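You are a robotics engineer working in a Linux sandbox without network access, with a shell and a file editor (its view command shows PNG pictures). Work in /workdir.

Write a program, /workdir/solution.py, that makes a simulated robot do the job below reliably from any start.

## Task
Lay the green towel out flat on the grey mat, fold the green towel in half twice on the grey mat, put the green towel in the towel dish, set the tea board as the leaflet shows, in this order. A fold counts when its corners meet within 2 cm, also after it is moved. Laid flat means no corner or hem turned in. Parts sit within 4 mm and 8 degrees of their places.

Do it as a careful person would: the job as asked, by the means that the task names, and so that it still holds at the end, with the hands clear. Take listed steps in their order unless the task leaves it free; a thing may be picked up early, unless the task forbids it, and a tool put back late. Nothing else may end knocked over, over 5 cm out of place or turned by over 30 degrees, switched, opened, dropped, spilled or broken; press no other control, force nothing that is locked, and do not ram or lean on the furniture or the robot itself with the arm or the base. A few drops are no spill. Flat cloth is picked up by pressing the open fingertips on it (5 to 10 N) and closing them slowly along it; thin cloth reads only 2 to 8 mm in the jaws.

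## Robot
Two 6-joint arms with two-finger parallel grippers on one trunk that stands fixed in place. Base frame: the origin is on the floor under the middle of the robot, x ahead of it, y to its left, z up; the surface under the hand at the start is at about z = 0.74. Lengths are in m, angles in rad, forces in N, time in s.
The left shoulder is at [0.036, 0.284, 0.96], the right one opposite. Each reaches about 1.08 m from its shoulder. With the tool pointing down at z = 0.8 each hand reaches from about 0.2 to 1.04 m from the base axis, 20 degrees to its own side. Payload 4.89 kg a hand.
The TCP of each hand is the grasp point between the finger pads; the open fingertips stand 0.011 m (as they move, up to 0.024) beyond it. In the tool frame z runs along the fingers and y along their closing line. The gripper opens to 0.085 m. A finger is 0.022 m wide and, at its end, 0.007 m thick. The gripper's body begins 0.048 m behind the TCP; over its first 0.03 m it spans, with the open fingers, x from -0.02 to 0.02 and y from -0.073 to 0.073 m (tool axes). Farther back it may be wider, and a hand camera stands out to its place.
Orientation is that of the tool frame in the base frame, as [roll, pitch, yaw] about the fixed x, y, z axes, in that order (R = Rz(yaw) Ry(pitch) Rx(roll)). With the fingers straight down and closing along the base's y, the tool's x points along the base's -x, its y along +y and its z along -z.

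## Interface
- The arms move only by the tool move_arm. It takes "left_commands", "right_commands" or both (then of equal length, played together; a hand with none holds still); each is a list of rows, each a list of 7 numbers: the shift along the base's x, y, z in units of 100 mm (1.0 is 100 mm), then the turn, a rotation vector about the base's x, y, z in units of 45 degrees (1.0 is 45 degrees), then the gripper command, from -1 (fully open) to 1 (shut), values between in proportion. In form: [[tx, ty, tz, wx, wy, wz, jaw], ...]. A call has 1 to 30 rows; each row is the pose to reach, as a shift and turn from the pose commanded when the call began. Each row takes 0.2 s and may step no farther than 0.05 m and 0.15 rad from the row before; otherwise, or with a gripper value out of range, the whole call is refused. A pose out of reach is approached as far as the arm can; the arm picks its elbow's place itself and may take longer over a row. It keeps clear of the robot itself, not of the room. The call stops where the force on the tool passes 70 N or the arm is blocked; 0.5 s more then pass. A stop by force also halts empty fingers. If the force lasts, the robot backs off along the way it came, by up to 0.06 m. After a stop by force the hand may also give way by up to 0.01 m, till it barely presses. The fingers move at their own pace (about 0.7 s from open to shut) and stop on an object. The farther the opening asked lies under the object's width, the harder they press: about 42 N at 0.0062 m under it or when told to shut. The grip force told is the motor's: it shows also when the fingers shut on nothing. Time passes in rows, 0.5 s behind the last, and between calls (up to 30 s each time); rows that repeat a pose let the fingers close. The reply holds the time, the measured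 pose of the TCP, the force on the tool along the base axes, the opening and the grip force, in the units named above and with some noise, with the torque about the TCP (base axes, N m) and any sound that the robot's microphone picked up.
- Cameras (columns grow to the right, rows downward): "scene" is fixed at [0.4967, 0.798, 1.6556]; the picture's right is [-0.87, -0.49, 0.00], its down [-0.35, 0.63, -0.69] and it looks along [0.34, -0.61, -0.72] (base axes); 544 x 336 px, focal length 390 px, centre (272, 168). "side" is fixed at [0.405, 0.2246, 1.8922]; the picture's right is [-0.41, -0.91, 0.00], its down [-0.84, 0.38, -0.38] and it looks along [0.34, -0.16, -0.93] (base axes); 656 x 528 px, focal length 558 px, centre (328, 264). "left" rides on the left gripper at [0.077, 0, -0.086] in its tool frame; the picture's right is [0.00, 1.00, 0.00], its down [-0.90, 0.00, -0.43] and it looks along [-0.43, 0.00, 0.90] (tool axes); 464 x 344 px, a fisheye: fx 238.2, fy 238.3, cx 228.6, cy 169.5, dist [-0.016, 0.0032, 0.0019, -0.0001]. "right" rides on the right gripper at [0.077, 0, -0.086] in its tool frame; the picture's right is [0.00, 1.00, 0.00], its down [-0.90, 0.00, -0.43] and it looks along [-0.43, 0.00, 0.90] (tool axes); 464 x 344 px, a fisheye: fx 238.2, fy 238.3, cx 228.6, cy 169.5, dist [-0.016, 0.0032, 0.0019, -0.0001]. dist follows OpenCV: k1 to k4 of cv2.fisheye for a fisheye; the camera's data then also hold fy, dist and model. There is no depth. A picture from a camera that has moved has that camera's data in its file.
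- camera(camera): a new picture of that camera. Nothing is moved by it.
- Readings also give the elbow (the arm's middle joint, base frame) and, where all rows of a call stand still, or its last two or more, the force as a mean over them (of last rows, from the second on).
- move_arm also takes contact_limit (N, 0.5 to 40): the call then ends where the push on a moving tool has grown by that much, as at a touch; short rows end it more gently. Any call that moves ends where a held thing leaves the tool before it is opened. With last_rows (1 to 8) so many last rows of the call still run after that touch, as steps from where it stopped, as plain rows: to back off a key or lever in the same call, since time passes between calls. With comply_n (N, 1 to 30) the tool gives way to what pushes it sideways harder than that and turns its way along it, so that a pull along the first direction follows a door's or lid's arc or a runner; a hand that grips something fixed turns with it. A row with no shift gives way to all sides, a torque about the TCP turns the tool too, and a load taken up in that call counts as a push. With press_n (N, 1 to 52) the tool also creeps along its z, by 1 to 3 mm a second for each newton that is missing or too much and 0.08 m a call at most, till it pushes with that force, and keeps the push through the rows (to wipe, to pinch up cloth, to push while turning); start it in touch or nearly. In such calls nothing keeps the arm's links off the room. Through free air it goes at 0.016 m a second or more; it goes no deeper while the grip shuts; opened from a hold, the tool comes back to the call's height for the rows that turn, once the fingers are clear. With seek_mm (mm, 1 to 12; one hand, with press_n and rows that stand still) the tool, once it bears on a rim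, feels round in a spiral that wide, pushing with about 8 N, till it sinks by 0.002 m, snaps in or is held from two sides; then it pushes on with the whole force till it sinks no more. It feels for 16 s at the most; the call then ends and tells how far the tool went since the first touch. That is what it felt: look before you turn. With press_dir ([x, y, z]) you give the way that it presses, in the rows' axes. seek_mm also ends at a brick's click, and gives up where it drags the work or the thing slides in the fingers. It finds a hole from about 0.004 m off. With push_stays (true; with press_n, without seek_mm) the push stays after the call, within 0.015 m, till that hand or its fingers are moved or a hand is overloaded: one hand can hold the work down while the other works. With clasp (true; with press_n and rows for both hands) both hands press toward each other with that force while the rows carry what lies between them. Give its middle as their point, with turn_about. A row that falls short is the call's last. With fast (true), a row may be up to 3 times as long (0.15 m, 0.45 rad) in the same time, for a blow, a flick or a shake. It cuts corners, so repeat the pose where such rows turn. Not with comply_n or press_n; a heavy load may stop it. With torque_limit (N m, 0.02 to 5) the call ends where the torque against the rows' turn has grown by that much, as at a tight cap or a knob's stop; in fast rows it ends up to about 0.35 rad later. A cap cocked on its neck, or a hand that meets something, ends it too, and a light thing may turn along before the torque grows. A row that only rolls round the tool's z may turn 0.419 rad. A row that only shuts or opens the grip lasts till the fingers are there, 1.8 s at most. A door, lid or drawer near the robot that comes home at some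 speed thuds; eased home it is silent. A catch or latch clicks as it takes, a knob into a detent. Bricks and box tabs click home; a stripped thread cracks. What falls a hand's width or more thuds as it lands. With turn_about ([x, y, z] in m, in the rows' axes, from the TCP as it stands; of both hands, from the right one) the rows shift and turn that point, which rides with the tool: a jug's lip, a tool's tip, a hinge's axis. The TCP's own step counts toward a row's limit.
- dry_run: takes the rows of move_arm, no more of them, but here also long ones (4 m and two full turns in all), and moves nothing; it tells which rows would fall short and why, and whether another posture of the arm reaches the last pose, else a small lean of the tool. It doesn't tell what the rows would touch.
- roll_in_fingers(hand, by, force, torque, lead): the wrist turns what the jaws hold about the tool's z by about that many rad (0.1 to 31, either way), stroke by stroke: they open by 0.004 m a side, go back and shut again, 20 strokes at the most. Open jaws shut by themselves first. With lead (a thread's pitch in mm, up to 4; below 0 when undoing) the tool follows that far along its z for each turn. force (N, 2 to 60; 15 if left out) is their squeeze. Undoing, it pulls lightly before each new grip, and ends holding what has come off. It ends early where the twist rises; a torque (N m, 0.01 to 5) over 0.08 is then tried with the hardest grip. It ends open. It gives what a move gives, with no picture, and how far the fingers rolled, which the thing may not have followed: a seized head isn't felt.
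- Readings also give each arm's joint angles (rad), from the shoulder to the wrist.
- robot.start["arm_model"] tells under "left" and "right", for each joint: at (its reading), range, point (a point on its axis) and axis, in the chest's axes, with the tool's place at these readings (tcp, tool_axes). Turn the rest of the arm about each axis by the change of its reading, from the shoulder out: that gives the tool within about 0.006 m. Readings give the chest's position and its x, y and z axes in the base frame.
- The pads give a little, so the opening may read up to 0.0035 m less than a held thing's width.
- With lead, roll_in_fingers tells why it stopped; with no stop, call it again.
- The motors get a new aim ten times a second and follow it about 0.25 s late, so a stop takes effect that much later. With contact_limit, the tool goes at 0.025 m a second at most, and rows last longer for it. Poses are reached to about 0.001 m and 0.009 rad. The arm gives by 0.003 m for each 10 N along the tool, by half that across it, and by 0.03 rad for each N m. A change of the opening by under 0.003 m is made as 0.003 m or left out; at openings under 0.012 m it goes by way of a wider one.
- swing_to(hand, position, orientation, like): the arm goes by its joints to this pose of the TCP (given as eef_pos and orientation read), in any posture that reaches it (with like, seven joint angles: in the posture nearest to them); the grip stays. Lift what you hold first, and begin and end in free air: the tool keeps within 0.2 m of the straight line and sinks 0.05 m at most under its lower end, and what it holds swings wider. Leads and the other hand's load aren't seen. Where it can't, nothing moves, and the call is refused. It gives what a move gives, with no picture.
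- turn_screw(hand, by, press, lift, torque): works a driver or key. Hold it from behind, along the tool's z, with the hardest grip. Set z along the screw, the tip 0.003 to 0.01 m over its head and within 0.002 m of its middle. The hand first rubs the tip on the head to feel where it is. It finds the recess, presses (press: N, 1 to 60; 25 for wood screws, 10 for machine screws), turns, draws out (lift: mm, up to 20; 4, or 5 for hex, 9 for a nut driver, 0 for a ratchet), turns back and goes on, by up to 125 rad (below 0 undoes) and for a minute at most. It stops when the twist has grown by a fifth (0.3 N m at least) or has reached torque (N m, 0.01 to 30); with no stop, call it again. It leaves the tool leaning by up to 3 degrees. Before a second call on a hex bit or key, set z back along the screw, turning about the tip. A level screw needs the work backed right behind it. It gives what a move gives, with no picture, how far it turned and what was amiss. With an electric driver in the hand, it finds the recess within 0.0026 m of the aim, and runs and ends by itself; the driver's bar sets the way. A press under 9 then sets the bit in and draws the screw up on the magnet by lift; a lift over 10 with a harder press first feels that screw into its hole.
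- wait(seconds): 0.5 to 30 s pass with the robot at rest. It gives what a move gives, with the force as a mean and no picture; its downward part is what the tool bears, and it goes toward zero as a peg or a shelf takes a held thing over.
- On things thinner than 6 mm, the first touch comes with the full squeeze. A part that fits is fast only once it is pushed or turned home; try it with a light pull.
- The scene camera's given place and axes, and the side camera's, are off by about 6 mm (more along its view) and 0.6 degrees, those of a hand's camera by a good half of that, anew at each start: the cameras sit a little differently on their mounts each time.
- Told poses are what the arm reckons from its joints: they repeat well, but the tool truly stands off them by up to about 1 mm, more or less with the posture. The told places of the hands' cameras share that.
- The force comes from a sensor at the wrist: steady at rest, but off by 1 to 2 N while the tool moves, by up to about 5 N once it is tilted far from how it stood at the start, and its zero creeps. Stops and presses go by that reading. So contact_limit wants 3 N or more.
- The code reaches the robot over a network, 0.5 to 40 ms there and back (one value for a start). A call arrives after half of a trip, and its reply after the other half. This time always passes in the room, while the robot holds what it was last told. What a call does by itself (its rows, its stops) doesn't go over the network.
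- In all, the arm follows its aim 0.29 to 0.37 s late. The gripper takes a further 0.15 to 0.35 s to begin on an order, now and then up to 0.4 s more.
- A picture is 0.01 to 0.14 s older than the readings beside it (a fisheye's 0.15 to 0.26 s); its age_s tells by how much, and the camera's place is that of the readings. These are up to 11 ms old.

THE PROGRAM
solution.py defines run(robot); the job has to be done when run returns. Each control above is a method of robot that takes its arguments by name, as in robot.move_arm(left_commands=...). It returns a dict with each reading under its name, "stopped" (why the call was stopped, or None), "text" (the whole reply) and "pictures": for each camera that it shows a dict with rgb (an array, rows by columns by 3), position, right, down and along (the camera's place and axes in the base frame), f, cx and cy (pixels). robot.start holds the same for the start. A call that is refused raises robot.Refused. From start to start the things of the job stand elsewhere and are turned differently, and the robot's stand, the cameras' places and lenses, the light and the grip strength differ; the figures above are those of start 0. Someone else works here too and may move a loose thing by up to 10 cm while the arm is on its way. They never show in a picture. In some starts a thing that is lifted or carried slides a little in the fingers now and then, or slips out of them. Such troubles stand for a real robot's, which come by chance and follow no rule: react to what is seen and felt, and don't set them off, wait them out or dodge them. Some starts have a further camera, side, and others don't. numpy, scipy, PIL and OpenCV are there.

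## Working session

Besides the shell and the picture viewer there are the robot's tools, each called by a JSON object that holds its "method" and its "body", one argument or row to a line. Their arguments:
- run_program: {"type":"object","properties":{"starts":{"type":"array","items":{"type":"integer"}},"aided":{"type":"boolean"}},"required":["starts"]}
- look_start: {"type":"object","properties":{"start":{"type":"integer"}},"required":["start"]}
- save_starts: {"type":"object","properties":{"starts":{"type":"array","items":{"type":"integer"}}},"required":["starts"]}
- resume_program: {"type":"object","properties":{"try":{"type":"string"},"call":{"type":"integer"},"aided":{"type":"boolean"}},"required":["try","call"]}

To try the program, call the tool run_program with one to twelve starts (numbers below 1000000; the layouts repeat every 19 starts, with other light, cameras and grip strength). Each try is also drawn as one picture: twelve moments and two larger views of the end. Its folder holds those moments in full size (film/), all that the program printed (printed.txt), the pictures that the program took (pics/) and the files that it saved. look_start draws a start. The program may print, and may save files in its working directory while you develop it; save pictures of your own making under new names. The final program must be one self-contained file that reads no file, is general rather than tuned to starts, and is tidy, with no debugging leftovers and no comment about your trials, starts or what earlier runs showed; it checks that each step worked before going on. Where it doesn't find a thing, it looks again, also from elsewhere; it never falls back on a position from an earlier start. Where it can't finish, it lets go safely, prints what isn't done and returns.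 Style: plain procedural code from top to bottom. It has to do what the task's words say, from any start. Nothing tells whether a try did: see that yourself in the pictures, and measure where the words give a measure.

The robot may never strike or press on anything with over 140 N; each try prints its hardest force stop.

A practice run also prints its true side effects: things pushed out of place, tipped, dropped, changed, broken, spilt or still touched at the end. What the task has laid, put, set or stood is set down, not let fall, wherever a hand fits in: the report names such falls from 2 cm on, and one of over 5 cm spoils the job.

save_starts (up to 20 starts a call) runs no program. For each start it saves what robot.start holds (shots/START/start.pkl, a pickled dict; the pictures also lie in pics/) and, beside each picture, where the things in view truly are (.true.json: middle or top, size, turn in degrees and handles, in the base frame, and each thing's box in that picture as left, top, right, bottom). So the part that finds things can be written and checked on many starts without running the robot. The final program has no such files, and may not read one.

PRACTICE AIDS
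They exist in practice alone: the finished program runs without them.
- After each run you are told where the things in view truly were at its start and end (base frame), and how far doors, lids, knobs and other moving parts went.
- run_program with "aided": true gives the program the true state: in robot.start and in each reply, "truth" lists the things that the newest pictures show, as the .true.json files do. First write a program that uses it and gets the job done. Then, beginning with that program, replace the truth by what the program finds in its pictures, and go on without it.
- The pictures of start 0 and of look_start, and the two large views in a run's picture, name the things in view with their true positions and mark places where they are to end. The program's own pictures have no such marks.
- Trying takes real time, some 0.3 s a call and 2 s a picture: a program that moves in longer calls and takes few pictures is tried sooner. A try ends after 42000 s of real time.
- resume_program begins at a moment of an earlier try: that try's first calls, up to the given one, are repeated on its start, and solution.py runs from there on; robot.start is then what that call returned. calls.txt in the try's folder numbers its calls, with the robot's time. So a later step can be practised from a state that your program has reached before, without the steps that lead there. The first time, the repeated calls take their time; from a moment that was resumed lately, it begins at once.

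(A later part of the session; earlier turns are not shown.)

```bash
cd /workdir && cat dev/see.py; cat dev/dbg.py
```

```text
def plan_view(pic, centre, half, z, res=0.001):
    """The picture laid onto the plane z: columns run along x and rows along y, from centre - half."""
    ticks = np.arange(-half, half, res)
    X, Y = np.meshgrid(centre[0] + ticks, centre[1] + ticks)
    uv = project(pic, np.stack([X, Y, np.full_like(X, z)], -1)).astype(np.float32)
    return cv2.remap(pic["rgb"].astype(np.float32), uv[..., 0], uv[..., 1], cv2.INTER_LINEAR)


def sample(image, uv):
    """The image's values at these pixel places; zero outside it."""
    at = [uv[..., 1], uv[..., 0]]
    if image.ndim == 2:
        return ndimage.map_coordinates(image.astype(np.float32), at, order=1)
    return np.stack([sample(image[..., k], uv) for k in range(3)], -1)


def balanced(view):
    """Colours relative to the pale table top, which makes up the brightest part of a plan view. Burnt-out colours are filled up."""
    light, burnt = view.sum(-1), view > 247

    def brightest(where):
        low, high = np.percentile(light[where], [85, 97])
        return np.median(view[where & (light >= low) & (light <= high)], 0)

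    tint = brightest((light > 30) & ~burnt.any(-1))
    view = view / (tint * (brightest(light > 30) / tint).max())
    return np.where(burnt, view.max(-1, keepdims=True), view)


def find_rectangle(mask, centre, half, res, size, yaws):
    """Middle, yaw and fit (up to 1) of the rectangle of that size that the mask fills best while it leaves its rim free."""
    reach = int((np.hypot(*size) / 2 + 0.02) / res)
    X, Y = np.meshgrid(*[np.arange(-reach, reach + 1) * res] * 2)
    best = (None, 0.0, -1.0)
    for yaw in yaws:
        out = np.maximum(abs(X * np.cos(yaw) + Y * np.sin(yaw)) - size[0] / 2, abs(Y * np.cos(yaw) - X * np.sin(yaw)) - size[1] / 2)
        parts = ((out < 0, 0.5), ((out < 0) & (out > -0.014), 0.5), ((out >= 0) & (out < 0.014), -0.7))
        kernel = sum(part * weight / part.sum() for part, weight in parts)
        _, fit, _, at = cv2.minMaxLoc(cv2.filter2D(mask.astype(np.float32), -1, kernel, borderType=cv2.BORDER_CONSTANT))
        if fit > best[2]:
            best = (V(*(np.array(at) * res + centre[:2] - half), 0), yaw, fit)
    return best


def find_mat(pic, centre):
    r, g, b = np.moveaxis(balanced(plan_view(pic, centre, 0.55, TOP, 0.004)), -1, 0)
    greys = [(g > 0.3) & (g < 0.88) & (b > cool * r) & (b < 1.4 * r) & (abs(g - r) < 0.12 * g) for cool in (0.95, 1.0, 1.04, 1.08)]
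    middle, yaw, fit = max((find_rectangle(grey, centre, 0.55, 0.004, (MAT, MAT), np.arange(-0.2, 0.21, 0.04)) for grey in greys), key=lambda found: found[2])
    log("mat", middle, yaw, fit)
    return (middle, yaw) if fit > 0.6 else None


def find_dish(pic, centre):
    r, g, b = np.moveaxis(balanced(plan_view(pic, centre, 0.3, TOP + 0.017, 0.002)), -1, 0)
    wood = (r > 1.1 * g) & ((g < 0.35) | (r * b > 1.05 * g * g))
    middle, yaw, fit = find_rectangle(wood, centre, 0.3, 0.002, (DISH, DISH), np.arange(-0.78, 0.78, 0.03))
    log("dish", middle, yaw, fit)
    return (middle, yaw) if fit > 0.45 else None


def find_board(pic, centre):
    r, g, b = np.moveaxis(balanced(plan_view(pic, centre, 0.3, TOP + 0.017, 0.002)), -1, 0)
    wood = (r > 1.1 * g) & (b < 0.78 * g) & (g > 0.35)
    middle, yaw, fit = find_rectangle(wood, centre, 0.3, 0.002, BOARD, np.arange(0, np.pi, 0.04))
    log("board", middle, yaw, fit)
    return (middle, yaw) if fit > 0.4 else None


def mat_edges(pic, middle, yaw, search):
    """Pixels on the mat's four edges, with the number of the edge that each lies on."""
    found = []
    across = np.arange(-search, search, 0.0005)
    for k in range(4):
        out = flat(yaw + k * np.pi / 2)
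        points = (lifted(middle, TOP) + np.linspace(-0.19, 0.19, 40)[:, None, None] * np.cross(UP, out)
                  + (MAT / 2 + across)[:, None] * out)
        pixels = project(pic, points)
        for uv, rgb in zip(pixels, sample(pic["rgb"], pixels)):
            light = rgb.mean(1)
            dark, pale = rgb[:8].mean(0) + 1, rgb[-8:].mean(0) + 1
            ratio = dark / pale
            if 0.45 < ratio.mean() < 0.8 and np.ptp(ratio) < 0.12 and light.min() > 0.85 * dark.mean() > 30:
                i = np.argmax(ndimage.gaussian_filter1d(light, 3, order=1))
                if 8 < i < len(across) - 9:
                    found.append((*uv[i], k))
    return np.array(found).reshape(-1, 3)


def corrected(pic, fix):
    """The picture with its camera shifted and turned on its mount."""
    right, down, along = Rot.from_rotvec(fix[3:6]).as_matrix() @ axes(pic)
    return dict(pic, position=pic["position"] + fix[:3] @ axes(pic), right=right, down=down, along=along)


def calibrate(pics, middle, yaw, doubt):
    """How a hand's camera sits on its mount and where the mat lies, from views of the mat's edges and a guess with that doubt."""
    x = guess = np.r_[np.zeros(6), middle[:2], yaw, MAT / 2]
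    leeway = np.r_[[0.003] * 3, [0.006] * 3, doubt, doubt, 2 * doubt, 0.001]
    for search in (0.022, 0.012):
        edges = [mat_edges(corrected(pic, x), x[6:8], x[8], search) for pic in pics]
        if sum(map(len, edges)) < 100:
            raise Trouble("too little of the mat's edge was seen")

        def errors(x):
            out = [(x - guess) / leeway]
            for pic, e in zip(pics, edges):
                points = on_plane(corrected(pic, x), e[:, :2], TOP)
                normal = np.stack([np.cos(x[8] + e[:, 2] * np.pi / 2), np.sin(x[8] + e[:, 2] * np.pi / 2)], 1)
                far = np.linalg.norm(points - pic["position"], axis=1)
                out.append(np.arcsinh((((points[:, :2] - x[6:8]) * normal).sum(1) - x[9]) / (0.001 * far)) / 6)
            return np.concatenate(out)

        x = optimize.least_squares(errors, x, x_scale=0.003).x
    log("calibrated", (x[:6] * 1000).round(1), x[6:].round(4), [len(e) for e in edges], np.median(abs(errors(x))).round(2))
    return x[:6], V(x[6], x[7], 0), x[8]


def greenness(rgb):
    r, g, b = np.moveaxis(np.asarray(rgb, np.float32), -1, 0)
    return np.minimum(g - r, g - b) / (g + r + 8)


def towel_mask(pic, centre, half, z):
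    """The largest green patch of a plan view."""
    mask = greenness(cv2.GaussianBlur(plan_view(pic, centre, half, z), (0, 0), 1.2)) > 0.015
    labels, count = ndimage.label(ndimage.binary_opening(mask, np.ones((3, 3))))
    sizes = np.bincount(labels.ravel())[1:]
    return ndimage.binary_fill_holes(labels == 1 + np.argmax(sizes)) if count and sizes.max() > 4000 else None


def outline(pic, centre, z=TOP + 0.002, half=0.36):
    """The towel's outline on the table as points 1 mm apart, anticlockwise."""
    mask = towel_mask(pic, centre, half, z)
    if mask is None:
        return None
    c = cv2.findContours(mask.astype(np.uint8), cv2.RETR_EXTERNAL, cv2.CHAIN_APPROX_NONE)[0][0][:, 0].astype(float)
    if cv2.contourArea(c.astype(np.float32), True) < 0:
        c = c[::-1]
    c = np.mean([np.roll(c, k, 0) for k in range(-2, 3)], 0)
    s = np.r_[0, np.cumsum(np.linalg.norm(np.roll(c, -1, 0) - c, axis=1))]
    c = np.stack([np.interp(np.arange(0, s[-1]), s[:-1], c[:, k], period=s[-1]) for k in (0, 1)], 1)
    return c * 0.001 + np.asarray(centre)[:2] - half


def line(points):
    """Middle and direction (from the first to the last point) of a straight line through the points."""
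    m = points.mean(0)
    d = np.linalg.svd(points - m, full_matrices=False)[2][0]
    return m, d * np.sign(d @ (points[-1] - points[0]))


def meet(a, b):
    t = np.linalg.solve(np.c_[a[1], -b[1]], b[0] - a[0])
    return a[0] + a[1] * t[0]


def vertices(rim, arm=45):
    """Outward corners of an outline: place, the directions of both sides away from it, and their angle."""
    a, b = rim - np.roll(rim, 14, 0), np.roll(rim, -14, 0) - rim
    bend = np.arctan2(a[:, 0] * b[:, 1] - a[:, 1] * b[:, 0], (a * b).sum(1))
    peak = np.max([np.roll(bend, k) for k in range(-14, 15)], 0)
    out = []
    for i in np.flatnonzero((bend == peak) & (bend > 0.5)):
        before, after = (line(rim[(i + k * np.arange(8, arm)) % len(rim)]) for k in (-1, 1))
        opening = np.arccos(np.clip(before[1] @ after[1], -1, 1))
        p = meet(before, after) if 0.3 < opening < 2.6 else rim[i]
        out.append(dict(p=lifted(p), before=lifted(before[1]), after=lifted(after[1]), angle=opening))
    return out


def box(rim):
    """Corners of the rectangle that fits an outline: near right, far right, far left, near left."""
    yaw = np.radians((cv2.minAreaRect((rim * 1000).astype(np.float32))[2] + 45) % 90 - 45)
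    sides = []
    for k in range(4):
        out = flat(yaw + (k - 1) * np.pi / 2)[:2]
        depth, along = rim @ out, rim @ [-out[1], out[0]]
        near = (depth > depth.max() - 0.03) & (along > along.min() + 0.025) & (along < along.max() - 0.025)
        sides.append((out * (np.median(depth[near]) if near.any() else depth.max()), V(-out[1], out[0])))
    return np.array([lifted(meet(sides[k - 1], sides[k])) for k in range(4)])


def extremes(rim):
    """The outline's own four corners, in the order of box."""
    corners = box(rim)
    ahead = angle(corners[1] - corners[0])
    return np.array([lifted(rim[np.argmax(rim @ flat(ahead + (k - 1.5) * np.pi / 2)[:2])]) for k in range(4)])


def lost_tips(rim):
    """For each corner, the place where the lines of its two hems meet, and how far the outline keeps from it."""
    found = []
    for corner in box(rim):
        at = np.linalg.norm(rim - corner[:2], axis=1).argmin()
        tip = meet(*[line(rim[(at + k * np.arange(22, 60)) % len(rim)]) for k in (-1, 1)])
        tip = tip if np.linalg.norm(tip - corner[:2]) < 0.03 else corner[:2]
        found.append((lifted(tip), np.linalg.norm(rim - tip, axis=1).min()))
    return found


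def shortfalls(rim):
    """Places round an outline, every fourth a corner, each with the way from it to the rim of the square that a flat towel would fill."""
    corners = box(rim)
    yaw = angle(corners[1] - corners[0])

    def beyond(x):
        out = abs((rim - x[:2]) @ turn(UP, x[2])[:2, :2]).max(1) - TOWEL / 2 + 0.002
        return np.where(out > 0, 3 * out, out)

    x = optimize.least_squares(beyond, [*corners.mean(0)[:2], yaw], loss="soft_l1", f_scale=0.003, x_scale=[1, 1, 5]).x
    found = []
    for k in range(16):
        out = flat(x[2] + (k // 4 - 1) * np.pi / 2)[:2]
        along = V(-out[1], out[0])
        goal = x[:2] + (TOWEL / 2 - 0.002) * (out + (k % 4 / 2 - 1) * along)
        place = rim[np.linalg.norm(rim - goal, axis=1).argmin()]
        found.append((lifted(place), lifted(goal - place) * ((goal - place) @ (out - along * (k % 4 == 0)) > 0)))
    return found


def hanging_tip(pics, top):
    """The lowest tip of the towel that hangs from top: the lowest part of the space that is green in all views."""
    ticks = np.arange(-0.15, 0.15, 0.004)
    grid = top + np.stack(np.meshgrid(ticks, ticks, -np.arange(0.04, 0.5, 0.004), indexing="ij"), -1)
    solid = np.ones(grid.shape[:3], bool)
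    core = solid.copy()
    for pic in pics:
        rgb = cv2.GaussianBlur(pic["rgb"].astype(np.float32), (0, 0), 0.8)
        r, g, b = np.moveaxis(rgb / np.median((rgb + 1) / (rgb[..., 1:2] + 1), (0, 1)), -1, 0)
        faint = np.minimum(2 * g - r - b, 2 * np.minimum(g - r, g - b) + 0.05 * g) > 0.05 * g + 0.25
        sure = ndimage.binary_opening(faint & (2 * g - r - b > 0.25 * g + 1), np.ones((3, 3)))
        faint = ndimage.binary_dilation(ndimage.binary_closing(faint, np.ones((5, 5))), iterations=2)
        core[core] = sample(sure, project(pic, grid[core])) > 0.5
        solid[solid] = sample(faint, project(pic, grid[solid])) > 0.4
    labels, count = ndimage.label(core, np.ones((3, 3, 3)))
    sizes = np.bincount(labels.ravel())[1:]
    if not count or sizes.max() < 100:
        return None
    core = np.isin(labels, 1 + np.flatnonzero(sizes > 0.1 * sizes.max()))
    points = grid[ndimage.binary_dilation(core, np.ones((3, 3, 3)), 12, solid)]
    low = points[np.argsort(points[:, 2])[:3]].mean(0)
    return lifted(points[(points[:, 2] < low[2] + 0.011) & (np.linalg.norm(points - low, axis=1) < 0.03)].mean(0), low[2])


def trace(strength):
    """The smooth path through an image, one column to each row, that gathers the most strength, and its mean strength."""
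    bend = 0.6 * np.subtract.outer(*[np.arange(strength.shape[1])] * 2) ** 2
    total, back = strength[0], []
    for row in strength[1:]:
        back.append((total - bend).argmax(1))
        total = row + (total - bend).max(1)
    path = [total.argmax()]
    for came in back[::-1]:
        path.append(came[path[-1]])
    return path[::-1], total.max() / len(strength)


def hem_lines(pic, place, ahead):
    """How far ahead of that place the towel ends, and how far within that the hem of its upper layer runs."""
    along, steps = np.linspace(-0.04, 0.04, 81), np.arange(-0.03, 0.012, 0.0003)

    def strip(offset, slope):
        points = lifted(place, TOP + 0.001) + along[:, None, None] * np.cross(UP, ahead) + (offset + steps + slope * along[:, None])[..., None] * ahead
        return sample(pic["rgb"], project(pic, points)) + 1

    end = 0.006
    for _ in range(2):
        drops = {slope: -ndimage.gaussian_filter1d(greenness(strip(end, slope)).mean(0), 3, order=1) for slope in np.arange(-0.12, 0.125, 0.01)}
        slope = max(drops, key=lambda slope: drops[slope].max())
        end += steps[drops[slope].argmax()]
    light, inner = ndimage.gaussian_filter(np.log(strip(end, slope).sum(-1)), (1.5, 2.2)), abs(steps + 0.015) < 0.011
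    rise = np.roll(light, 5, 1) - light
    rise = (rise - ndimage.median_filter(rise, (1, 21)))[:, inner]
    path, contrast = trace(np.minimum(rise / (np.median(abs(rise)) + 0.001), 8))
    bare = np.percentile(-steps[inner][path], 40) - 0.0008
    log("   hem end %.4f slope %.2f bare %.4f contrast %.1f" % (end, slope, bare, contrast))
    return end, bare * (contrast > 3.5)


def layer_edges(pic, tip, side, inward):
    """How far inward of the towel's tip its outline runs along that side, and how far the hem of its top layer."""
    steps = np.arange(-0.022, 0.04, 0.0003)
    rgb = sample(pic["rgb"], project(pic, tip + np.arange(0.007, 0.075, 0.001)[:, None, None] * side + steps[:, None] * inward)) + 1
    green = ndimage.binary_opening(greenness(ndimage.gaussian_filter(rgb, (1.5, 2.2, 0))) > 0.015, np.ones((1, 7)))
    edge = hem = ndimage.median_filter((green | (steps > 0.03)).argmax(1), 5)
    strength = np.clip(hem_strength(rgb), -2, 6) * (steps < 0.035)
    while True:
        path, contrast = trace(strength * (np.arange(len(steps)) > hem[:, None] + 7))
        if contrast < 4.1:
            return steps[edge[:16].min()], steps[hem[:6].max()]
        hem = np.array(path)


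def hem_strength(rgb):
    """How clearly a strip of cloth grows lighter from column to column, as it does at the hem of a higher layer."""
    light = ndimage.gaussian_filter(np.log(rgb.sum(-1)), (1.5, 2.1))
    rise = np.roll(light, -5, 1) - light
    rise = rise - ndimage.median_filter(rise, (1, 21))
    return rise / (np.median(abs(rise[:, rise.shape[1] // 2:])) + 0.001)


def splay(pic, corners, z):
    """The top layer's loose corner, the way from it to that of the outline, and how far apart the loose corners seem.

    A lower layer that sticks out counts twice, as it hides as much.
    """
    rim = outline(pic, corners[3], z, 0.12)
    a, b = unit(corners[2] - corners[3]), unit(corners[0] - corners[3])
    tip = None if rim is None else lifted(rim[np.argmin(rim @ (a + b)[:2])], z)
    if tip is None or np.linalg.norm((tip - corners[3])[:2]) > 0.025:
        return None
    (left, left_hem), (near, near_hem) = layer_edges(pic, tip, a, b), layer_edges(pic, tip, b, a)
    log("   splay left %.1f %.1f near %.1f %.1f" % tuple(1000 * V(left, left_hem, near, near_hem)))
    way = (left - left_hem) * b + (near - near_hem) * a
    return tip + left_hem * b + near_hem * a, way, np.linalg.norm(way + min(0, left + 0.003) * b)

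import pickle as _pk, time as _time
_N = [0]
_T0 = _time.time()
def log(*a):
    with open("log.txt", "a") as f: print(*a, file=f)

def truth(name, r=None):
    r = r or S["now"]
    return [x for x in (r.get("truth") or []) if x["name"] == name]

def shot(cam, name=""):
    r = S["robot"].camera(camera=cam)
    if cam not in r["pictures"]: return
    raw = r["pictures"][cam]
    p = corrected(raw, S["fix"].get(cam, np.zeros(6))); p["truth"] = r.get("truth"); p["tcp"] = {h: pose(h) for h in HANDS}; p["fix"] = S["fix"].get(cam); p["mat"] = S.get("mat")
    _N[0] += 1
    _pk.dump(p, open(f"k{_N[0]:03d}_{cam}_{name}.pkl", "wb"))
    t = truth("green towel", r)
    if t:
        o = S["own"] = np.array(t[0]["own_corners"])
        log("   towel", name, "open", t[0].get("lies_open"), "own", t[0].get("own_corners"), "top", t[0].get("top_z"), "spread %.3f" % np.linalg.norm(o[:, None] - o, axis=-1).max(), "k%d" % _N[0])
    return p
snap = shot

def say(tag, r=None):
    r = r or S["now"]
    extra = [l for l in r["text"].split("\n") if not l.startswith(("left_", "right_", "time_s", "chest", "stopped")) and "joints allow" not in l]
    log(tag, "t=%.1f" % r["time_s"], "wall=%.0f" % (_time.time() - _T0), (r["stopped"] or "")[:60], *[f"| {h[0]} {r[h+'_eef_pos']} F{r[h+'_wrist_force']} w={r[h+'_gripper_width']}" for h in HANDS], *extra)

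def which():
    sig = {0:0.5228,1:0.5703,2:0.6114,3:0.6881,4:0.6177,5:0.5573,6:0.5538,7:0.6676,8:0.5516,9:0.6831,10:0.5944,11:0.6646,12:0.6473,13:0.6341,14:0.5341,15:0.5735,16:0.5489,17:0.6543,18:0.5749}
    return min(sig, key=lambda k: abs(sig[k] - S["robot"].start["left_eef_pos"][0]))

def compare(pic, kind, place, spout=None):
    name = {'teapot': 'clay teapot', 'strainer': 'tea strainer', 'lid': 'teapot lid', 'cup': 'tasting cup'}.get(kind, 'tea board')
    ts = [t for t in (pic.get("truth") or []) if t["name"] == name]
    if place is None or not ts: return log("   true", kind, place, "-")
    if name == 'tea board':
        t = ts[0]; a = np.radians(t["yaw"])
        ts = [dict(t, centre=V(*t["centre"]) + u * flat(a) + v * flat(a + np.pi / 2)) for u, v in ((0, .0355), (-.061, -.041), (0, -.041), (.061, -.041))]
    t = min(ts, key=lambda t: np.linalg.norm((V(*t["centre"]) - place)[:2]))
    log("   true", kind, "error", ((place - t["centre"])[:2] * 1000).round(1), "foot", t["foot_top_z"][0], "tilt", t["tilt"], "yaw", t["yaw"],
        "spout error %.1f" % np.degrees(wrap(spout - np.radians(t["yaw"] + 180))) if kind == "teapot" and spout is not None else "")
```

```bash
cd /workdir && ls runs | tail -15; cat /tmp/b3.py; for d in runs/087*; do echo == $d; grep -E "VARIANT|hem end|RESULT|BITE|TROUBLE|towel (one|staggered|hem|stood|ridge|hung|placed|two)" $d/log.txt | tail -16 | cut -c1-230; done 2>/dev/null | head -150
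```

```text
086_start152
086_start153
086_start154
087_start107
087_start114
087_start128
087_start135
087_start136
087_start138
087_start140
087_start144
087_start145
087_start147
087_start148
087_start150
exec(open('/workdir/dev/un.py').read())
i=sys.argv.index('--'); ims=[]
for s in sys.argv[2:i]:
    for n in sys.argv[i+1:]:
        fs=sorted(glob.glob(f'/workdir/runs/{sys.argv[1]}_start{s}/k*_{n}.pkl'))
        if not fs: ims.append(np.zeros((280,310,3),np.uint8)); continue
        p=L(fs[-1]); im=marked(p)[100:300,120:340] if n[0]!='r' else marked(p)[:,40:420]; im=cv2.resize(im,(310,280),interpolation=cv2.INTER_CUBIC)
        ims.append(label(np.clip(255*(im/255.)**.6,0,255).astype(np.uint8),s+' '+n))
grid(ims,len(sys.argv)-i-1)
== runs/087_start107
   towel hung open 0.08 own [[0.863, 0.264, 0.776], [0.849, 0.579, 0.768], [0.837, 0.575, 0.769], [0.853, 0.267, 0.773]] top 0.931 spread 0.315 k29
   towel placed open 0.49 own [[0.777, 0.266, 0.743], [0.776, 0.585, 0.745], [0.775, 0.581, 0.742], [0.776, 0.266, 0.742]] top 0.766 spread 0.319 k30
   towel one open 0.5 own [[0.777, 0.266, 0.743], [0.776, 0.585, 0.745], [0.774, 0.581, 0.742], [0.775, 0.266, 0.742]] top 0.752 spread 0.319 k32
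   hem end -0.0033 slope -0.00 bare 0.0049 contrast 2.2
   hem end -0.0036 slope -0.03 bare 0.0103 contrast 7.8
   towel staggered open 0.52 own [[0.773, 0.272, 0.744], [0.766, 0.582, 0.745], [0.774, 0.58, 0.742], [0.775, 0.267, 0.742]] top 0.754 spread 0.315 k35
   towel hem open 0.52 own [[0.773, 0.272, 0.744], [0.766, 0.582, 0.745], [0.774, 0.58, 0.742], [0.775, 0.267, 0.742]] top 0.754 spread 0.315 k36
   hem end 0.0018 slope -0.02 bare 0.0052 contrast 7.4
   towel stood open 0.52 own [[0.772, 0.272, 0.744], [0.765, 0.582, 0.745], [0.774, 0.58, 0.742], [0.775, 0.267, 0.742]] top 0.753 spread 0.315 k37
RESULT {'l': 0.003, 'r': 0.003}
   towel ridge open 0.46 own [[0.765, 0.298, 0.744], [0.782, 0.555, 0.745], [0.787, 0.554, 0.742], [0.775, 0.274, 0.742]] top 0.777 spread 0.281 k38
   towel hung open 0.1 own [[0.514, 0.44, 0.716], [0.514, 0.427, 0.712], [0.506, 0.366, 0.648], [0.501, 0.28, 0.627]] top 0.861 spread 0.184 k39
BITE 0.0022 0.003
   towel placed open 0.33 own [[0.638, 0.438, 0.742], [0.625, 0.419, 0.744], [0.571, 0.359, 0.742], [0.559, 0.252, 0.74]] top 0.772 spread 0.202 k40
   towel two open 0.35 own [[0.646, 0.439, 0.742], [0.631, 0.421, 0.744], [0.575, 0.362, 0.741], [0.56, 0.256, 0.74]] top 0.77 spread 0.202 k41
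TROUBLE the corners of the folded towel do not meet
== runs/087_start114
   towel placed open 0.49 own [[0.775, 0.18, 0.743], [0.774, 0.497, 0.745], [0.772, 0.495, 0.742], [0.77, 0.179, 0.742]] top 0.765 spread 0.318 k32
   towel one open 0.53 own [[0.775, 0.181, 0.743], [0.774, 0.497, 0.745], [0.773, 0.495, 0.742], [0.77, 0.179, 0.742]] top 0.753 spread 0.318 k34
   hem end -0.0015 slope -0.00 bare 0.0112 contrast 1.7
   hem end -0.0024 slope 0.01 bare 0.0064 contrast 7.8
   hem end 0.0003 slope 0.01 bare 0.0094 contrast 7.6
   towel staggered open 0.52 own [[0.768, 0.185, 0.744], [0.771, 0.492, 0.746], [0.773, 0.495, 0.742], [0.77, 0.18, 0.742]] top 0.752 spread 0.315 k38
   towel hem open 0.52 own [[0.768, 0.185, 0.744], [0.771, 0.492, 0.746], [0.773, 0.495, 0.742], [0.77, 0.18, 0.742]] top 0.752 spread 0.315 k39
   hem end -0.0009 slope -0.01 bare 0.0043 contrast 8.0
   towel stood open 0.52 own [[0.768, 0.185, 0.744], [0.771, 0.492, 0.746], [0.773, 0.495, 0.742], [0.77, 0.18, 0.742]] top 0.748 spread 0.315 k40
RESULT {'l': 0.0024, 'r': 0.0036}
   towel ridge open 0.48 own [[0.766, 0.197, 0.744], [0.767, 0.477, 0.745], [0.763, 0.49, 0.742], [0.765, 0.188, 0.742]] top 0.769 spread 0.302 k41
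   towel hung open 0.1 own [[0.524, 0.33, 0.702], [0.488, 0.326, 0.703], [0.527, 0.252, 0.656], [0.541, 0.248, 0.657]] top 0.859 spread 0.105 k42
BITE 0.0024 0.0032
   towel placed open 0.28 own [[0.626, 0.334, 0.742], [0.617, 0.323, 0.744], [0.576, 0.249, 0.742], [0.573, 0.246, 0.741]] top 0.767 spread 0.103 k43
   towel two open 0.3 own [[0.629, 0.333, 0.742], [0.62, 0.322, 0.744], [0.579, 0.248, 0.742], [0.577, 0.245, 0.741]] top 0.764 spread 0.102 k44
TROUBLE the corners of the folded towel do not meet
== runs/087_start128
RESULT {'l': 0.0024, 'r': 0.0024}
   towel hung open 0.1 own [[0.842, 0.497, 0.769], [0.817, 0.487, 0.772], [0.83, 0.178, 0.775], [0.85, 0.18, 0.777]] top 0.93 spread 0.319 k28
   towel placed open 0.49 own [[0.775, 0.499, 0.744], [0.772, 0.494, 0.742], [0.773, 0.179, 0.742], [0.772, 0.182, 0.749]] top 0.765 spread 0.320 k29
   towel one open 0.51 own [[0.775, 0.499, 0.744], [0.772, 0.494, 0.742], [0.773, 0.179, 0.742], [0.772, 0.182, 0.749]] top 0.752 spread 0.320 k31
   hem end -0.0009 slope -0.02 bare 0.0091 contrast 1.8
   hem end -0.0039 slope -0.01 bare 0.0109 contrast 7.9
   towel staggered open 0.52 own [[0.77, 0.493, 0.744], [0.771, 0.493, 0.742], [0.772, 0.181, 0.742], [0.762, 0.186, 0.75]] top 0.754 spread 0.312 k34
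   towel hem open 0.52 own [[0.77, 0.493, 0.744], [0.771, 0.493, 0.742], [0.772, 0.181, 0.742], [0.762, 0.186, 0.75]] top 0.754 spread 0.312 k35
   hem end -0.0003 slope -0.00 bare 0.0046 contrast 5.9
   towel stood open 0.52 own [[0.771, 0.493, 0.744], [0.771, 0.493, 0.742], [0.772, 0.181, 0.742], [0.762, 0.186, 0.75]] top 0.753 spread 0.312 k36
RESULT {'l': 0.0035, 'r': 0.0032}
   towel ridge open 0.42 own [[0.77, 0.466, 0.744], [0.775, 0.468, 0.742], [0.775, 0.208, 0.742], [0.763, 0.212, 0.75]] top 0.779 spread 0.260 k37
   towel hung open 0.09 own [[0.495, 0.326, 0.714], [0.508, 0.32, 0.704], [0.521, 0.329, 0.699], [0.524, 0.323, 0.717]] top 0.869 spread 0.030 k38
BITE 0.0035 0.0029
   towel placed open 0.22 own [[0.631, 0.326, 0.747], [0.622, 0.316, 0.744], [0.62, 0.323, 0.742], [0.64, 0.324, 0.742]] top 0.778 spread 0.020 k39
   towel two open 0.26 own [[0.647, 0.329, 0.747], [0.637, 0.319, 0.744], [0.636, 0.326, 0.742], [0.656, 0.326, 0.742]] top 0.76 spread 0.020 k40
== runs/087_start135
RESULT {'l': 0.0027, 'r': 0.0027}
   towel hung open 0.08 own [[0.853, 0.179, 0.77], [0.855, 0.496, 0.771], [0.838, 0.494, 0.768], [0.851, 0.179, 0.773]] top 0.928 spread 0.317 k29
   towel placed open 0.49 own [[0.775, 0.179, 0.745], [0.772, 0.497, 0.748], [0.772, 0.496, 0.742], [0.773, 0.179, 0.742]] top 0.763 spread 0.318 k30
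   towel one open 0.53 own [[0.774, 0.179, 0.745], [0.773, 0.497, 0.748], [0.772, 0.496, 0.742], [0.772, 0.179, 0.742]] top 0.75 spread 0.318 k32
   hem end 0.0006 slope -0.01 bare 0.0172 contrast 1.7
   hem end -0.0066 slope 0.01 bare 0.0094 contrast 7.7
   towel staggered open 0.5 own [[0.762, 0.184, 0.747], [0.766, 0.491, 0.749], [0.77, 0.493, 0.742], [0.77, 0.181, 0.747]] top 0.754 spread 0.312 k35
   towel hem open 0.5 own [[0.762, 0.184, 0.747], [0.766, 0.491, 0.749], [0.77, 0.493, 0.742], [0.77, 0.181, 0.747]] top 0.754 spread 0.312 k36
   hem end 0.0015 slope -0.01 bare 0.0055 contrast 7.0
   towel stood open 0.5 own [[0.763, 0.183, 0.747], [0.766, 0.491, 0.749], [0.77, 0.493, 0.742], [0.77, 0.181, 0.746]] top 0.754 spread 0.312 k37
RESULT {'l': 0.0042, 'r': 0.0053}
   towel ridge open 0.41 own [[0.764, 0.209, 0.746], [0.764, 0.464, 0.748], [0.77, 0.47, 0.742], [0.773, 0.208, 0.746]] top 0.78 spread 0.262 k38
   towel hung open 0.09 own [[0.528, 0.328, 0.717], [0.494, 0.322, 0.716], [0.516, 0.323, 0.7], [0.524, 0.32, 0.7]] top 0.869 spread 0.035 k39
BITE 0.0034 0.0027
   towel placed open 0.23 own [[0.637, 0.331, 0.742], [0.632, 0.325, 0.751], [0.618, 0.322, 0.743], [0.619, 0.32, 0.742]] top 0.775 spread 0.021 k40
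   towel two open 0.26 own [[0.644, 0.329, 0.742], [0.64, 0.322, 0.751], [0.627, 0.318, 0.744], [0.627, 0.317, 0.742]] top 0.765 spread 0.021 k41
== runs/087_start136
   towel one open 0.51 own [[0.776, 0.497, 0.748], [0.771, 0.183, 0.749], [0.772, 0.178, 0.744], [0.774, 0.494, 0.746]] top 0.751 spread 0.319 k31
   hem end -0.0006 slope -0.02 bare 0.0085 contrast 2.1
   hem end -0.0033 slope -0.03 bare 0.0052 contrast 7.9
   hem end 0.0006 slope -0.03 bare 0.0076 contrast 7.4
   hem end -0.0003 slope -0.03 bare 0.0103 contrast 7.0
   towel staggered open 0.52 own [[0.77, 0.491, 0.748], [0.766, 0.191, 0.748], [0.772, 0.18, 0.744], [0.772, 0.492, 0.747]] top 0.754 spread 0.312 k36
   towel hem open 0.52 own [[0.77, 0.491, 0.748], [0.766, 0.191, 0.748], [0.772, 0.18, 0.744], [0.772, 0.492, 0.747]] top 0.754 spread 0.312 k37
   hem end -0.0009 slope -0.01 bare 0.0061 contrast 6.8
   towel stood open 0.52 own [[0.77, 0.491, 0.748], [0.767, 0.191, 0.747], [0.773, 0.181, 0.744], [0.773, 0.492, 0.747]] top 0.749 spread 0.311 k38
RESULT {'l': 0.0029, 'r': 0.0032}
   towel ridge open 0.46 own [[0.769, 0.481, 0.747], [0.763, 0.202, 0.748], [0.774, 0.193, 0.743], [0.771, 0.485, 0.748]] top 0.771 spread 0.292 k39
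   towel hung open 0.12 own [[0.485, 0.322, 0.703], [0.529, 0.325, 0.705], [0.56, 0.183, 0.626], [0.492, 0.202, 0.63]] top 0.856 spread 0.176 k40
BITE 0.0029 0.0023
   towel placed open 0.32 own [[0.617, 0.324, 0.745], [0.623, 0.33, 0.742], [0.548, 0.178, 0.743], [0.561, 0.189, 0.757]] top 0.777 spread 0.169 k41
   towel two open 0.33 own [[0.622, 0.322, 0.746], [0.627, 0.328, 0.742], [0.554, 0.176, 0.743], [0.567, 0.189, 0.756]] top 0.775 spread 0.169 k42
TROUBLE the corners of the folded towel do not meet
== runs/087_start138
RESULT {'l': 0.0025, 'r': 0.0029}
   towel hung open 0.1 own [[0.852, 0.497, 0.767], [0.841, 0.49, 0.767], [0.845, 0.178, 0.773], [0.861, 0.183, 0.773]] top 0.929 spread 0.319 k28
   towel placed open 0.48 own [[0.775, 0.501, 0.746], [0.772, 0.496, 0.742], [0.774, 0.18, 0.742], [0.776, 0.185, 0.748]] top 0.764 spread 0.321 k29
   towel one open 0.5 own [[0.776, 0.501, 0.745], [0.773, 0.496, 0.742], [0.774, 0.18, 0.742], [0.776, 0.185, 0.748]] top 0.752 spread 0.321 k31
   hem end -0.0012 slope -0.01 bare 0.0112 contrast 1.2
   hem end -0.0039 slope -0.00 bare 0.0130 contrast 6.8
   towel staggered open 0.52 own [[0.766, 0.497, 0.745], [0.772, 0.495, 0.742], [0.773, 0.183, 0.742], [0.771, 0.191, 0.747]] top 0.755 spread 0.314 k34
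   towel hem open 0.52 own [[0.766, 0.497, 0.745], [0.772, 0.495, 0.742], [0.773, 0.183, 0.742], [0.771, 0.191, 0.747]] top 0.755 spread 0.314 k35
   hem end 0.0012 slope -0.00 bare 0.0076 contrast 6.9
   towel stood open 0.52 own [[0.767, 0.497, 0.745], [0.772, 0.495, 0.742], [0.773, 0.182, 0.742], [0.771, 0.191, 0.747]] top 0.754 spread 0.315 k36
RESULT {'l': 0.004, 'r': 0.0032}
   towel ridge open 0.43 own [[0.76, 0.478, 0.745], [0.771, 0.478, 0.742], [0.772, 0.198, 0.742], [0.769, 0.217, 0.746]] top 0.778 spread 0.280 k37
   towel hung open 0.09 own [[0.475, 0.302, 0.704], [0.506, 0.32, 0.697], [0.518, 0.323, 0.695], [0.532, 0.314, 0.717]] top 0.864 spread 0.060 k38
BITE 0.0036 0.0032
   towel placed open 0.23 own [[0.616, 0.306, 0.746], [0.615, 0.315, 0.744], [0.616, 0.314, 0.742], [0.637, 0.317, 0.742]] top 0.773 spread 0.024 k39
   towel two open 0.26 own [[0.622, 0.308, 0.746], [0.621, 0.317, 0.745], [0.62, 0.317, 0.743], [0.64, 0.318, 0.742]] top 0.763 spread 0.021 k40
== runs/087_start140
VARIANT 0.06
RESULT {'r': 0.0025}
RESULT {'l': 0.0}
RESULT {'l': 0.0039}
TROUBLE both free corners were pinched at once
== runs/087_start144
   towel placed open 0.48 own [[0.773, 0.495, 0.748], [0.772, 0.495, 0.742], [0.77, 0.178, 0.742], [0.771, 0.18, 0.742]] top 0.764 spread 0.317 k30
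   towel one open 0.52 own [[0.773, 0.496, 0.747], [0.772, 0.495, 0.742], [0.77, 0.178, 0.742], [0.771, 0.18, 0.742]] top 0.752 spread 0.318 k32
   hem end 0.0009 slope -0.01 bare 0.0091 contrast 1.6
   hem end 0.0000 slope -0.01 bare 0.0061 contrast 8.0
   hem end -0.0003 slope -0.00 bare 0.0088 contrast 8.0
   towel staggered open 0.51 own [[0.769, 0.493, 0.746], [0.772, 0.495, 0.742], [0.77, 0.178, 0.742], [0.765, 0.183, 0.744]] top 0.754 spread 0.317 k36
   towel hem open 0.51 own [[0.769, 0.493, 0.746], [0.772, 0.495, 0.742], [0.77, 0.178, 0.742], [0.765, 0.183, 0.744]] top 0.754 spread 0.317 k37
   hem end -0.0006 slope -0.00 bare 0.0046 contrast 7.7
   towel stood open 0.51 own [[0.769, 0.493, 0.746], [0.772, 0.495, 0.742], [0.77, 0.178, 0.742], [0.765, 0.183, 0.744]] top 0.75 spread 0.317 k38
RESULT {'l': 0.0019, 'r': 0.0019}
   towel ridge open 0.47 own [[0.772, 0.478, 0.745], [0.769, 0.492, 0.742], [0.766, 0.185, 0.742], [0.762, 0.201, 0.744]] top 0.773 spread 0.307 k39
   towel hung open 0.15 own [[0.514, 0.319, 0.697], [0.472, 0.176, 0.623], [0.507, 0.128, 0.635], [0.518, 0.312, 0.698]] top 0.856 spread 0.201 k40
BITE 0.0019 0.0019
   towel placed open 0.36 own [[0.617, 0.322, 0.749], [0.549, 0.173, 0.74], [0.563, 0.109, 0.759], [0.619, 0.32, 0.747]] top 0.772 spread 0.220 k41
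   towel two open 0.36 own [[0.62, 0.318, 0.749], [0.557, 0.169, 0.743], [0.568, 0.114, 0.76], [0.622, 0.316, 0.747]] top 0.772 spread 0.211 k42
TROUBLE the corners of the folded towel do not meet
== runs/087_start145
RESULT {'l': 0.0023, 'r': 0.002}
   towel hung open 0.08 own [[0.854, 0.261, 0.778], [0.855, 0.576, 0.77], [0.836, 0.576, 0.767], [0.814, 0.27, 0.78]] top 0.93 spread 0.316 k41
   towel placed open 0.49 own [[0.774, 0.265, 0.746], [0.774, 0.582, 0.746], [0.773, 0.578, 0.742], [0.766, 0.262, 0.745]] top 0.766 spread 0.320 k42
   towel one open 0.51 own [[0.774, 0.265, 0.746], [0.774, 0.582, 0.746], [0.773, 0.578, 0.742], [0.766, 0.262, 0.745]] top 0.756 spread 0.320 k44
   hem end 0.0006 slope -0.00 bare 0.0094 contrast 1.7
   hem end -0.0048 slope 0.03 bare 0.0097 contrast 7.9
   towel staggered open 0.52 own [[0.765, 0.267, 0.747], [0.767, 0.576, 0.746], [0.773, 0.578, 0.742], [0.766, 0.262, 0.744]] top 0.755 spread 0.316 k47
   towel hem open 0.52 own [[0.765, 0.267, 0.747], [0.767, 0.576, 0.746], [0.773, 0.578, 0.742], [0.766, 0.262, 0.744]] top 0.755 spread 0.316 k48
   hem end 0.0000 slope -0.01 bare 0.0046 contrast 7.6
   towel stood open 0.52 own [[0.765, 0.267, 0.747], [0.767, 0.576, 0.746], [0.773, 0.578, 0.742], [0.766, 0.262, 0.744]] top 0.753 spread 0.316 k49
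RESULT {'l': 0.0031, 'r': 0.0035}
   towel ridge open 0.45 own [[0.769, 0.297, 0.749], [0.778, 0.547, 0.745], [0.778, 0.562, 0.742], [0.773, 0.28, 0.744]] top 0.772 spread 0.282 k50
   towel hung open 0.09 own [[0.534, 0.438, 0.714], [0.509, 0.421, 0.715], [0.522, 0.418, 0.698], [0.528, 0.431, 0.697]] top 0.867 spread 0.030 k51
BITE 0.0027 0.0031
   towel placed open 0.26 own [[0.638, 0.438, 0.742], [0.633, 0.426, 0.749], [0.616, 0.423, 0.747], [0.619, 0.433, 0.742]] top 0.774 spread 0.027 k52
   towel two open 0.27 own [[0.638, 0.433, 0.742], [0.636, 0.421, 0.749], [0.62, 0.418, 0.747], [0.622, 0.428, 0.742]] top 0.765 spread 0.024 k53
== runs/087_start147
   towel placed open 0.49 own [[0.775, 0.498, 0.743], [0.774, 0.182, 0.75], [0.773, 0.179, 0.742], [0.772, 0.494, 0.742]] top 0.763 spread 0.319 k29
   towel one open 0.52 own [[0.775, 0.498, 0.743], [0.774, 0.183, 0.75], [0.773, 0.179, 0.742], [0.772, 0.494, 0.742]] top 0.751 spread 0.319 k31
   hem end -0.0015 slope -0.01 bare 0.0103 contrast 1.5
   hem end -0.0036 slope -0.03 bare 0.0049 contrast 8.0
   hem end -0.0003 slope -0.03 bare 0.0094 contrast 8.0
   towel staggered open 0.51 own [[0.764, 0.493, 0.744], [0.769, 0.189, 0.748], [0.773, 0.181, 0.742], [0.771, 0.493, 0.742]] top 0.753 spread 0.312 k35
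   towel hem open 0.51 own [[0.764, 0.493, 0.744], [0.769, 0.189, 0.748], [0.773, 0.181, 0.742], [0.771, 0.493, 0.742]] top 0.753 spread 0.312 k36
```

```bash
cd /workdir && rm -f v/a.png; python3 /tmp/b3.py 087 147 107 114 144 136 150 -- hem stood ridge hung; ls -la v/a.png; cat dev/un.py; for s in 147 148 150; do grep -E "hem end|RESULT|BITE|towel (two)" runs/087_start$s/log.txt | tail -5 | cut -c1-200; done
```

```text
-rw-r--r-- 1 agent agent 2801717 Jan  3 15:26 v/a.png
"""Loads an unaided try's pictures, calibrates, names them and splits them into attempts."""
exec(open('/workdir/dev/off.py').read())
import re, os
log=lambda *a:None
def raw(f):
    p=json.load(open(f[:-4]+'.json')); p['rgb']=cv2.imread(f)[...,::-1].copy(); p['position']=np.array(p['position']); return p
def load(run,s):
    d=f'/workdir/runs/{run}_start{s}'; my=MY[s%19]
    fs=sorted(glob.glob(d+'/pics/*.png'),key=lambda f:int(os.path.basename(f).split('_')[0])); fs=[f for f in fs if '/000_' not in f]
    if not os.path.exists(d+'/fix.pk'):
        P=[raw(f) for f in fs[:8]]; l,m,y=calibrate(P[:5],V(.81,my,0),0.0,.05); pickle.dump({'left':l,'right':calibrate(P[5:],m,y,.002)[0]},open(d+'/fix.pk','wb'))
    fix=L(d+'/fix.pk'); A=[]; prev=''
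    for f in fs[8:]:
        j=json.load(open(f[:-4]+'.json')); x,y,z=j['position']; al=j['along']; h='left' if 'left' in f else 'right'
        if abs(al[2])<0.3: n='hang'
        elif h=='left' and abs(x-.617)<.012 and abs(al[2]+.855)<.015: n='survey'
        elif h=='left' and z<.83: n='margin'
        elif h=='left' and al[2]<-.99: n='hem'
        elif h=='left' and z<.87: n='cornerdish' if prev in('dish','cornerdish') else 'cornermat'
        elif h=='left' and prev=='hem' and abs(z-1.08)<.02: n='dishlook'
        elif h=='left' and prev=='cornermat' and z<1.02: n='dish'
        else: n='heap'
        if n=='heap' and prev!='heap': A.append([])
        A[-1].append((n,f,fix[h])); prev=n
    return A
def get(e): return corrected(raw(e[1]),e[2])
def tile(e,my,W=190):
    p=get(e); n=e[0]
    if n=='survey': im=topview(p,.54,1.0,my-.26,my+.2,.0012)
    elif n=='dish': im=topview(p,.745,1.025,my-.483,my-.203,.0009,.752)
    else: im=bgr(p)[:,60:404]
    return cv2.resize(np.clip(255*(im/255.)**.7,0,255).astype(np.uint8),(W,W),interpolation=cv2.INTER_AREA)
def grid(ims,n,name='a'):
    while len(ims)%n: ims.append(ims[0]*0)
    cv2.imwrite(f'/workdir/v/{name}.png',np.vstack([np.hstack(ims[i:i+n]) for i in range(0,len(ims),n)]))
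def label(im,t,at=(3,12)): cv2.putText(im,t,at,0,.42,(0,255,255),1); return im
def call(e):
    d=os.path.dirname(os.path.dirname(e[1])); fs=sorted([f for f in glob.glob(d+'/pics/*.png') if '/000_' not in f],key=lambda f:int(os.path.basename(f).split('_')[0]))
    return [int(l.split()[0]) for l in open(d+'/calls.txt') if 'camera' in l][fs.index(e[1])]
   hem end -0.0003 slope -0.03 bare 0.0094 contrast 8.0
   hem end 0.0006 slope -0.01 bare 0.0049 contrast 6.8
RESULT {'l': 0.0023, 'r': 0.0021}
BITE 0.0023 0.0021
   towel two open 0.33 own [[0.62, 0.325, 0.743], [0.625, 0.332, 0.742], [0.55, 0.197, 0.741], [0.567, 0.175, 0.744]] top 0.777 spread 0.167 k41
   hem end -0.0003 slope -0.00 bare 0.0064 contrast 5.5
RESULT {'l': 0.0, 'r': 0.0029}
RESULT {'l': 0.0032}
BITE 0.0029 0.0025
   towel two open 0.27 own [[0.633, 0.333, 0.752], [0.629, 0.33, 0.744], [0.632, 0.338, 0.745], [0.657, 0.345, 0.742]] top 0.761 spread 0.032 k43
   hem end -0.0045 slope 0.02 bare 0.0115 contrast 7.8
   hem end 0.0003 slope -0.00 bare 0.0049 contrast 7.9
RESULT {'l': 0.0028, 'r': 0.002}
BITE 0.0024 0.002
   towel two open 0.34 own [[0.625, 0.375, 0.743], [0.567, 0.202, 0.746], [0.563, 0.222, 0.741], [0.627, 0.361, 0.742]] top 0.786 spread 0.182 k40
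```

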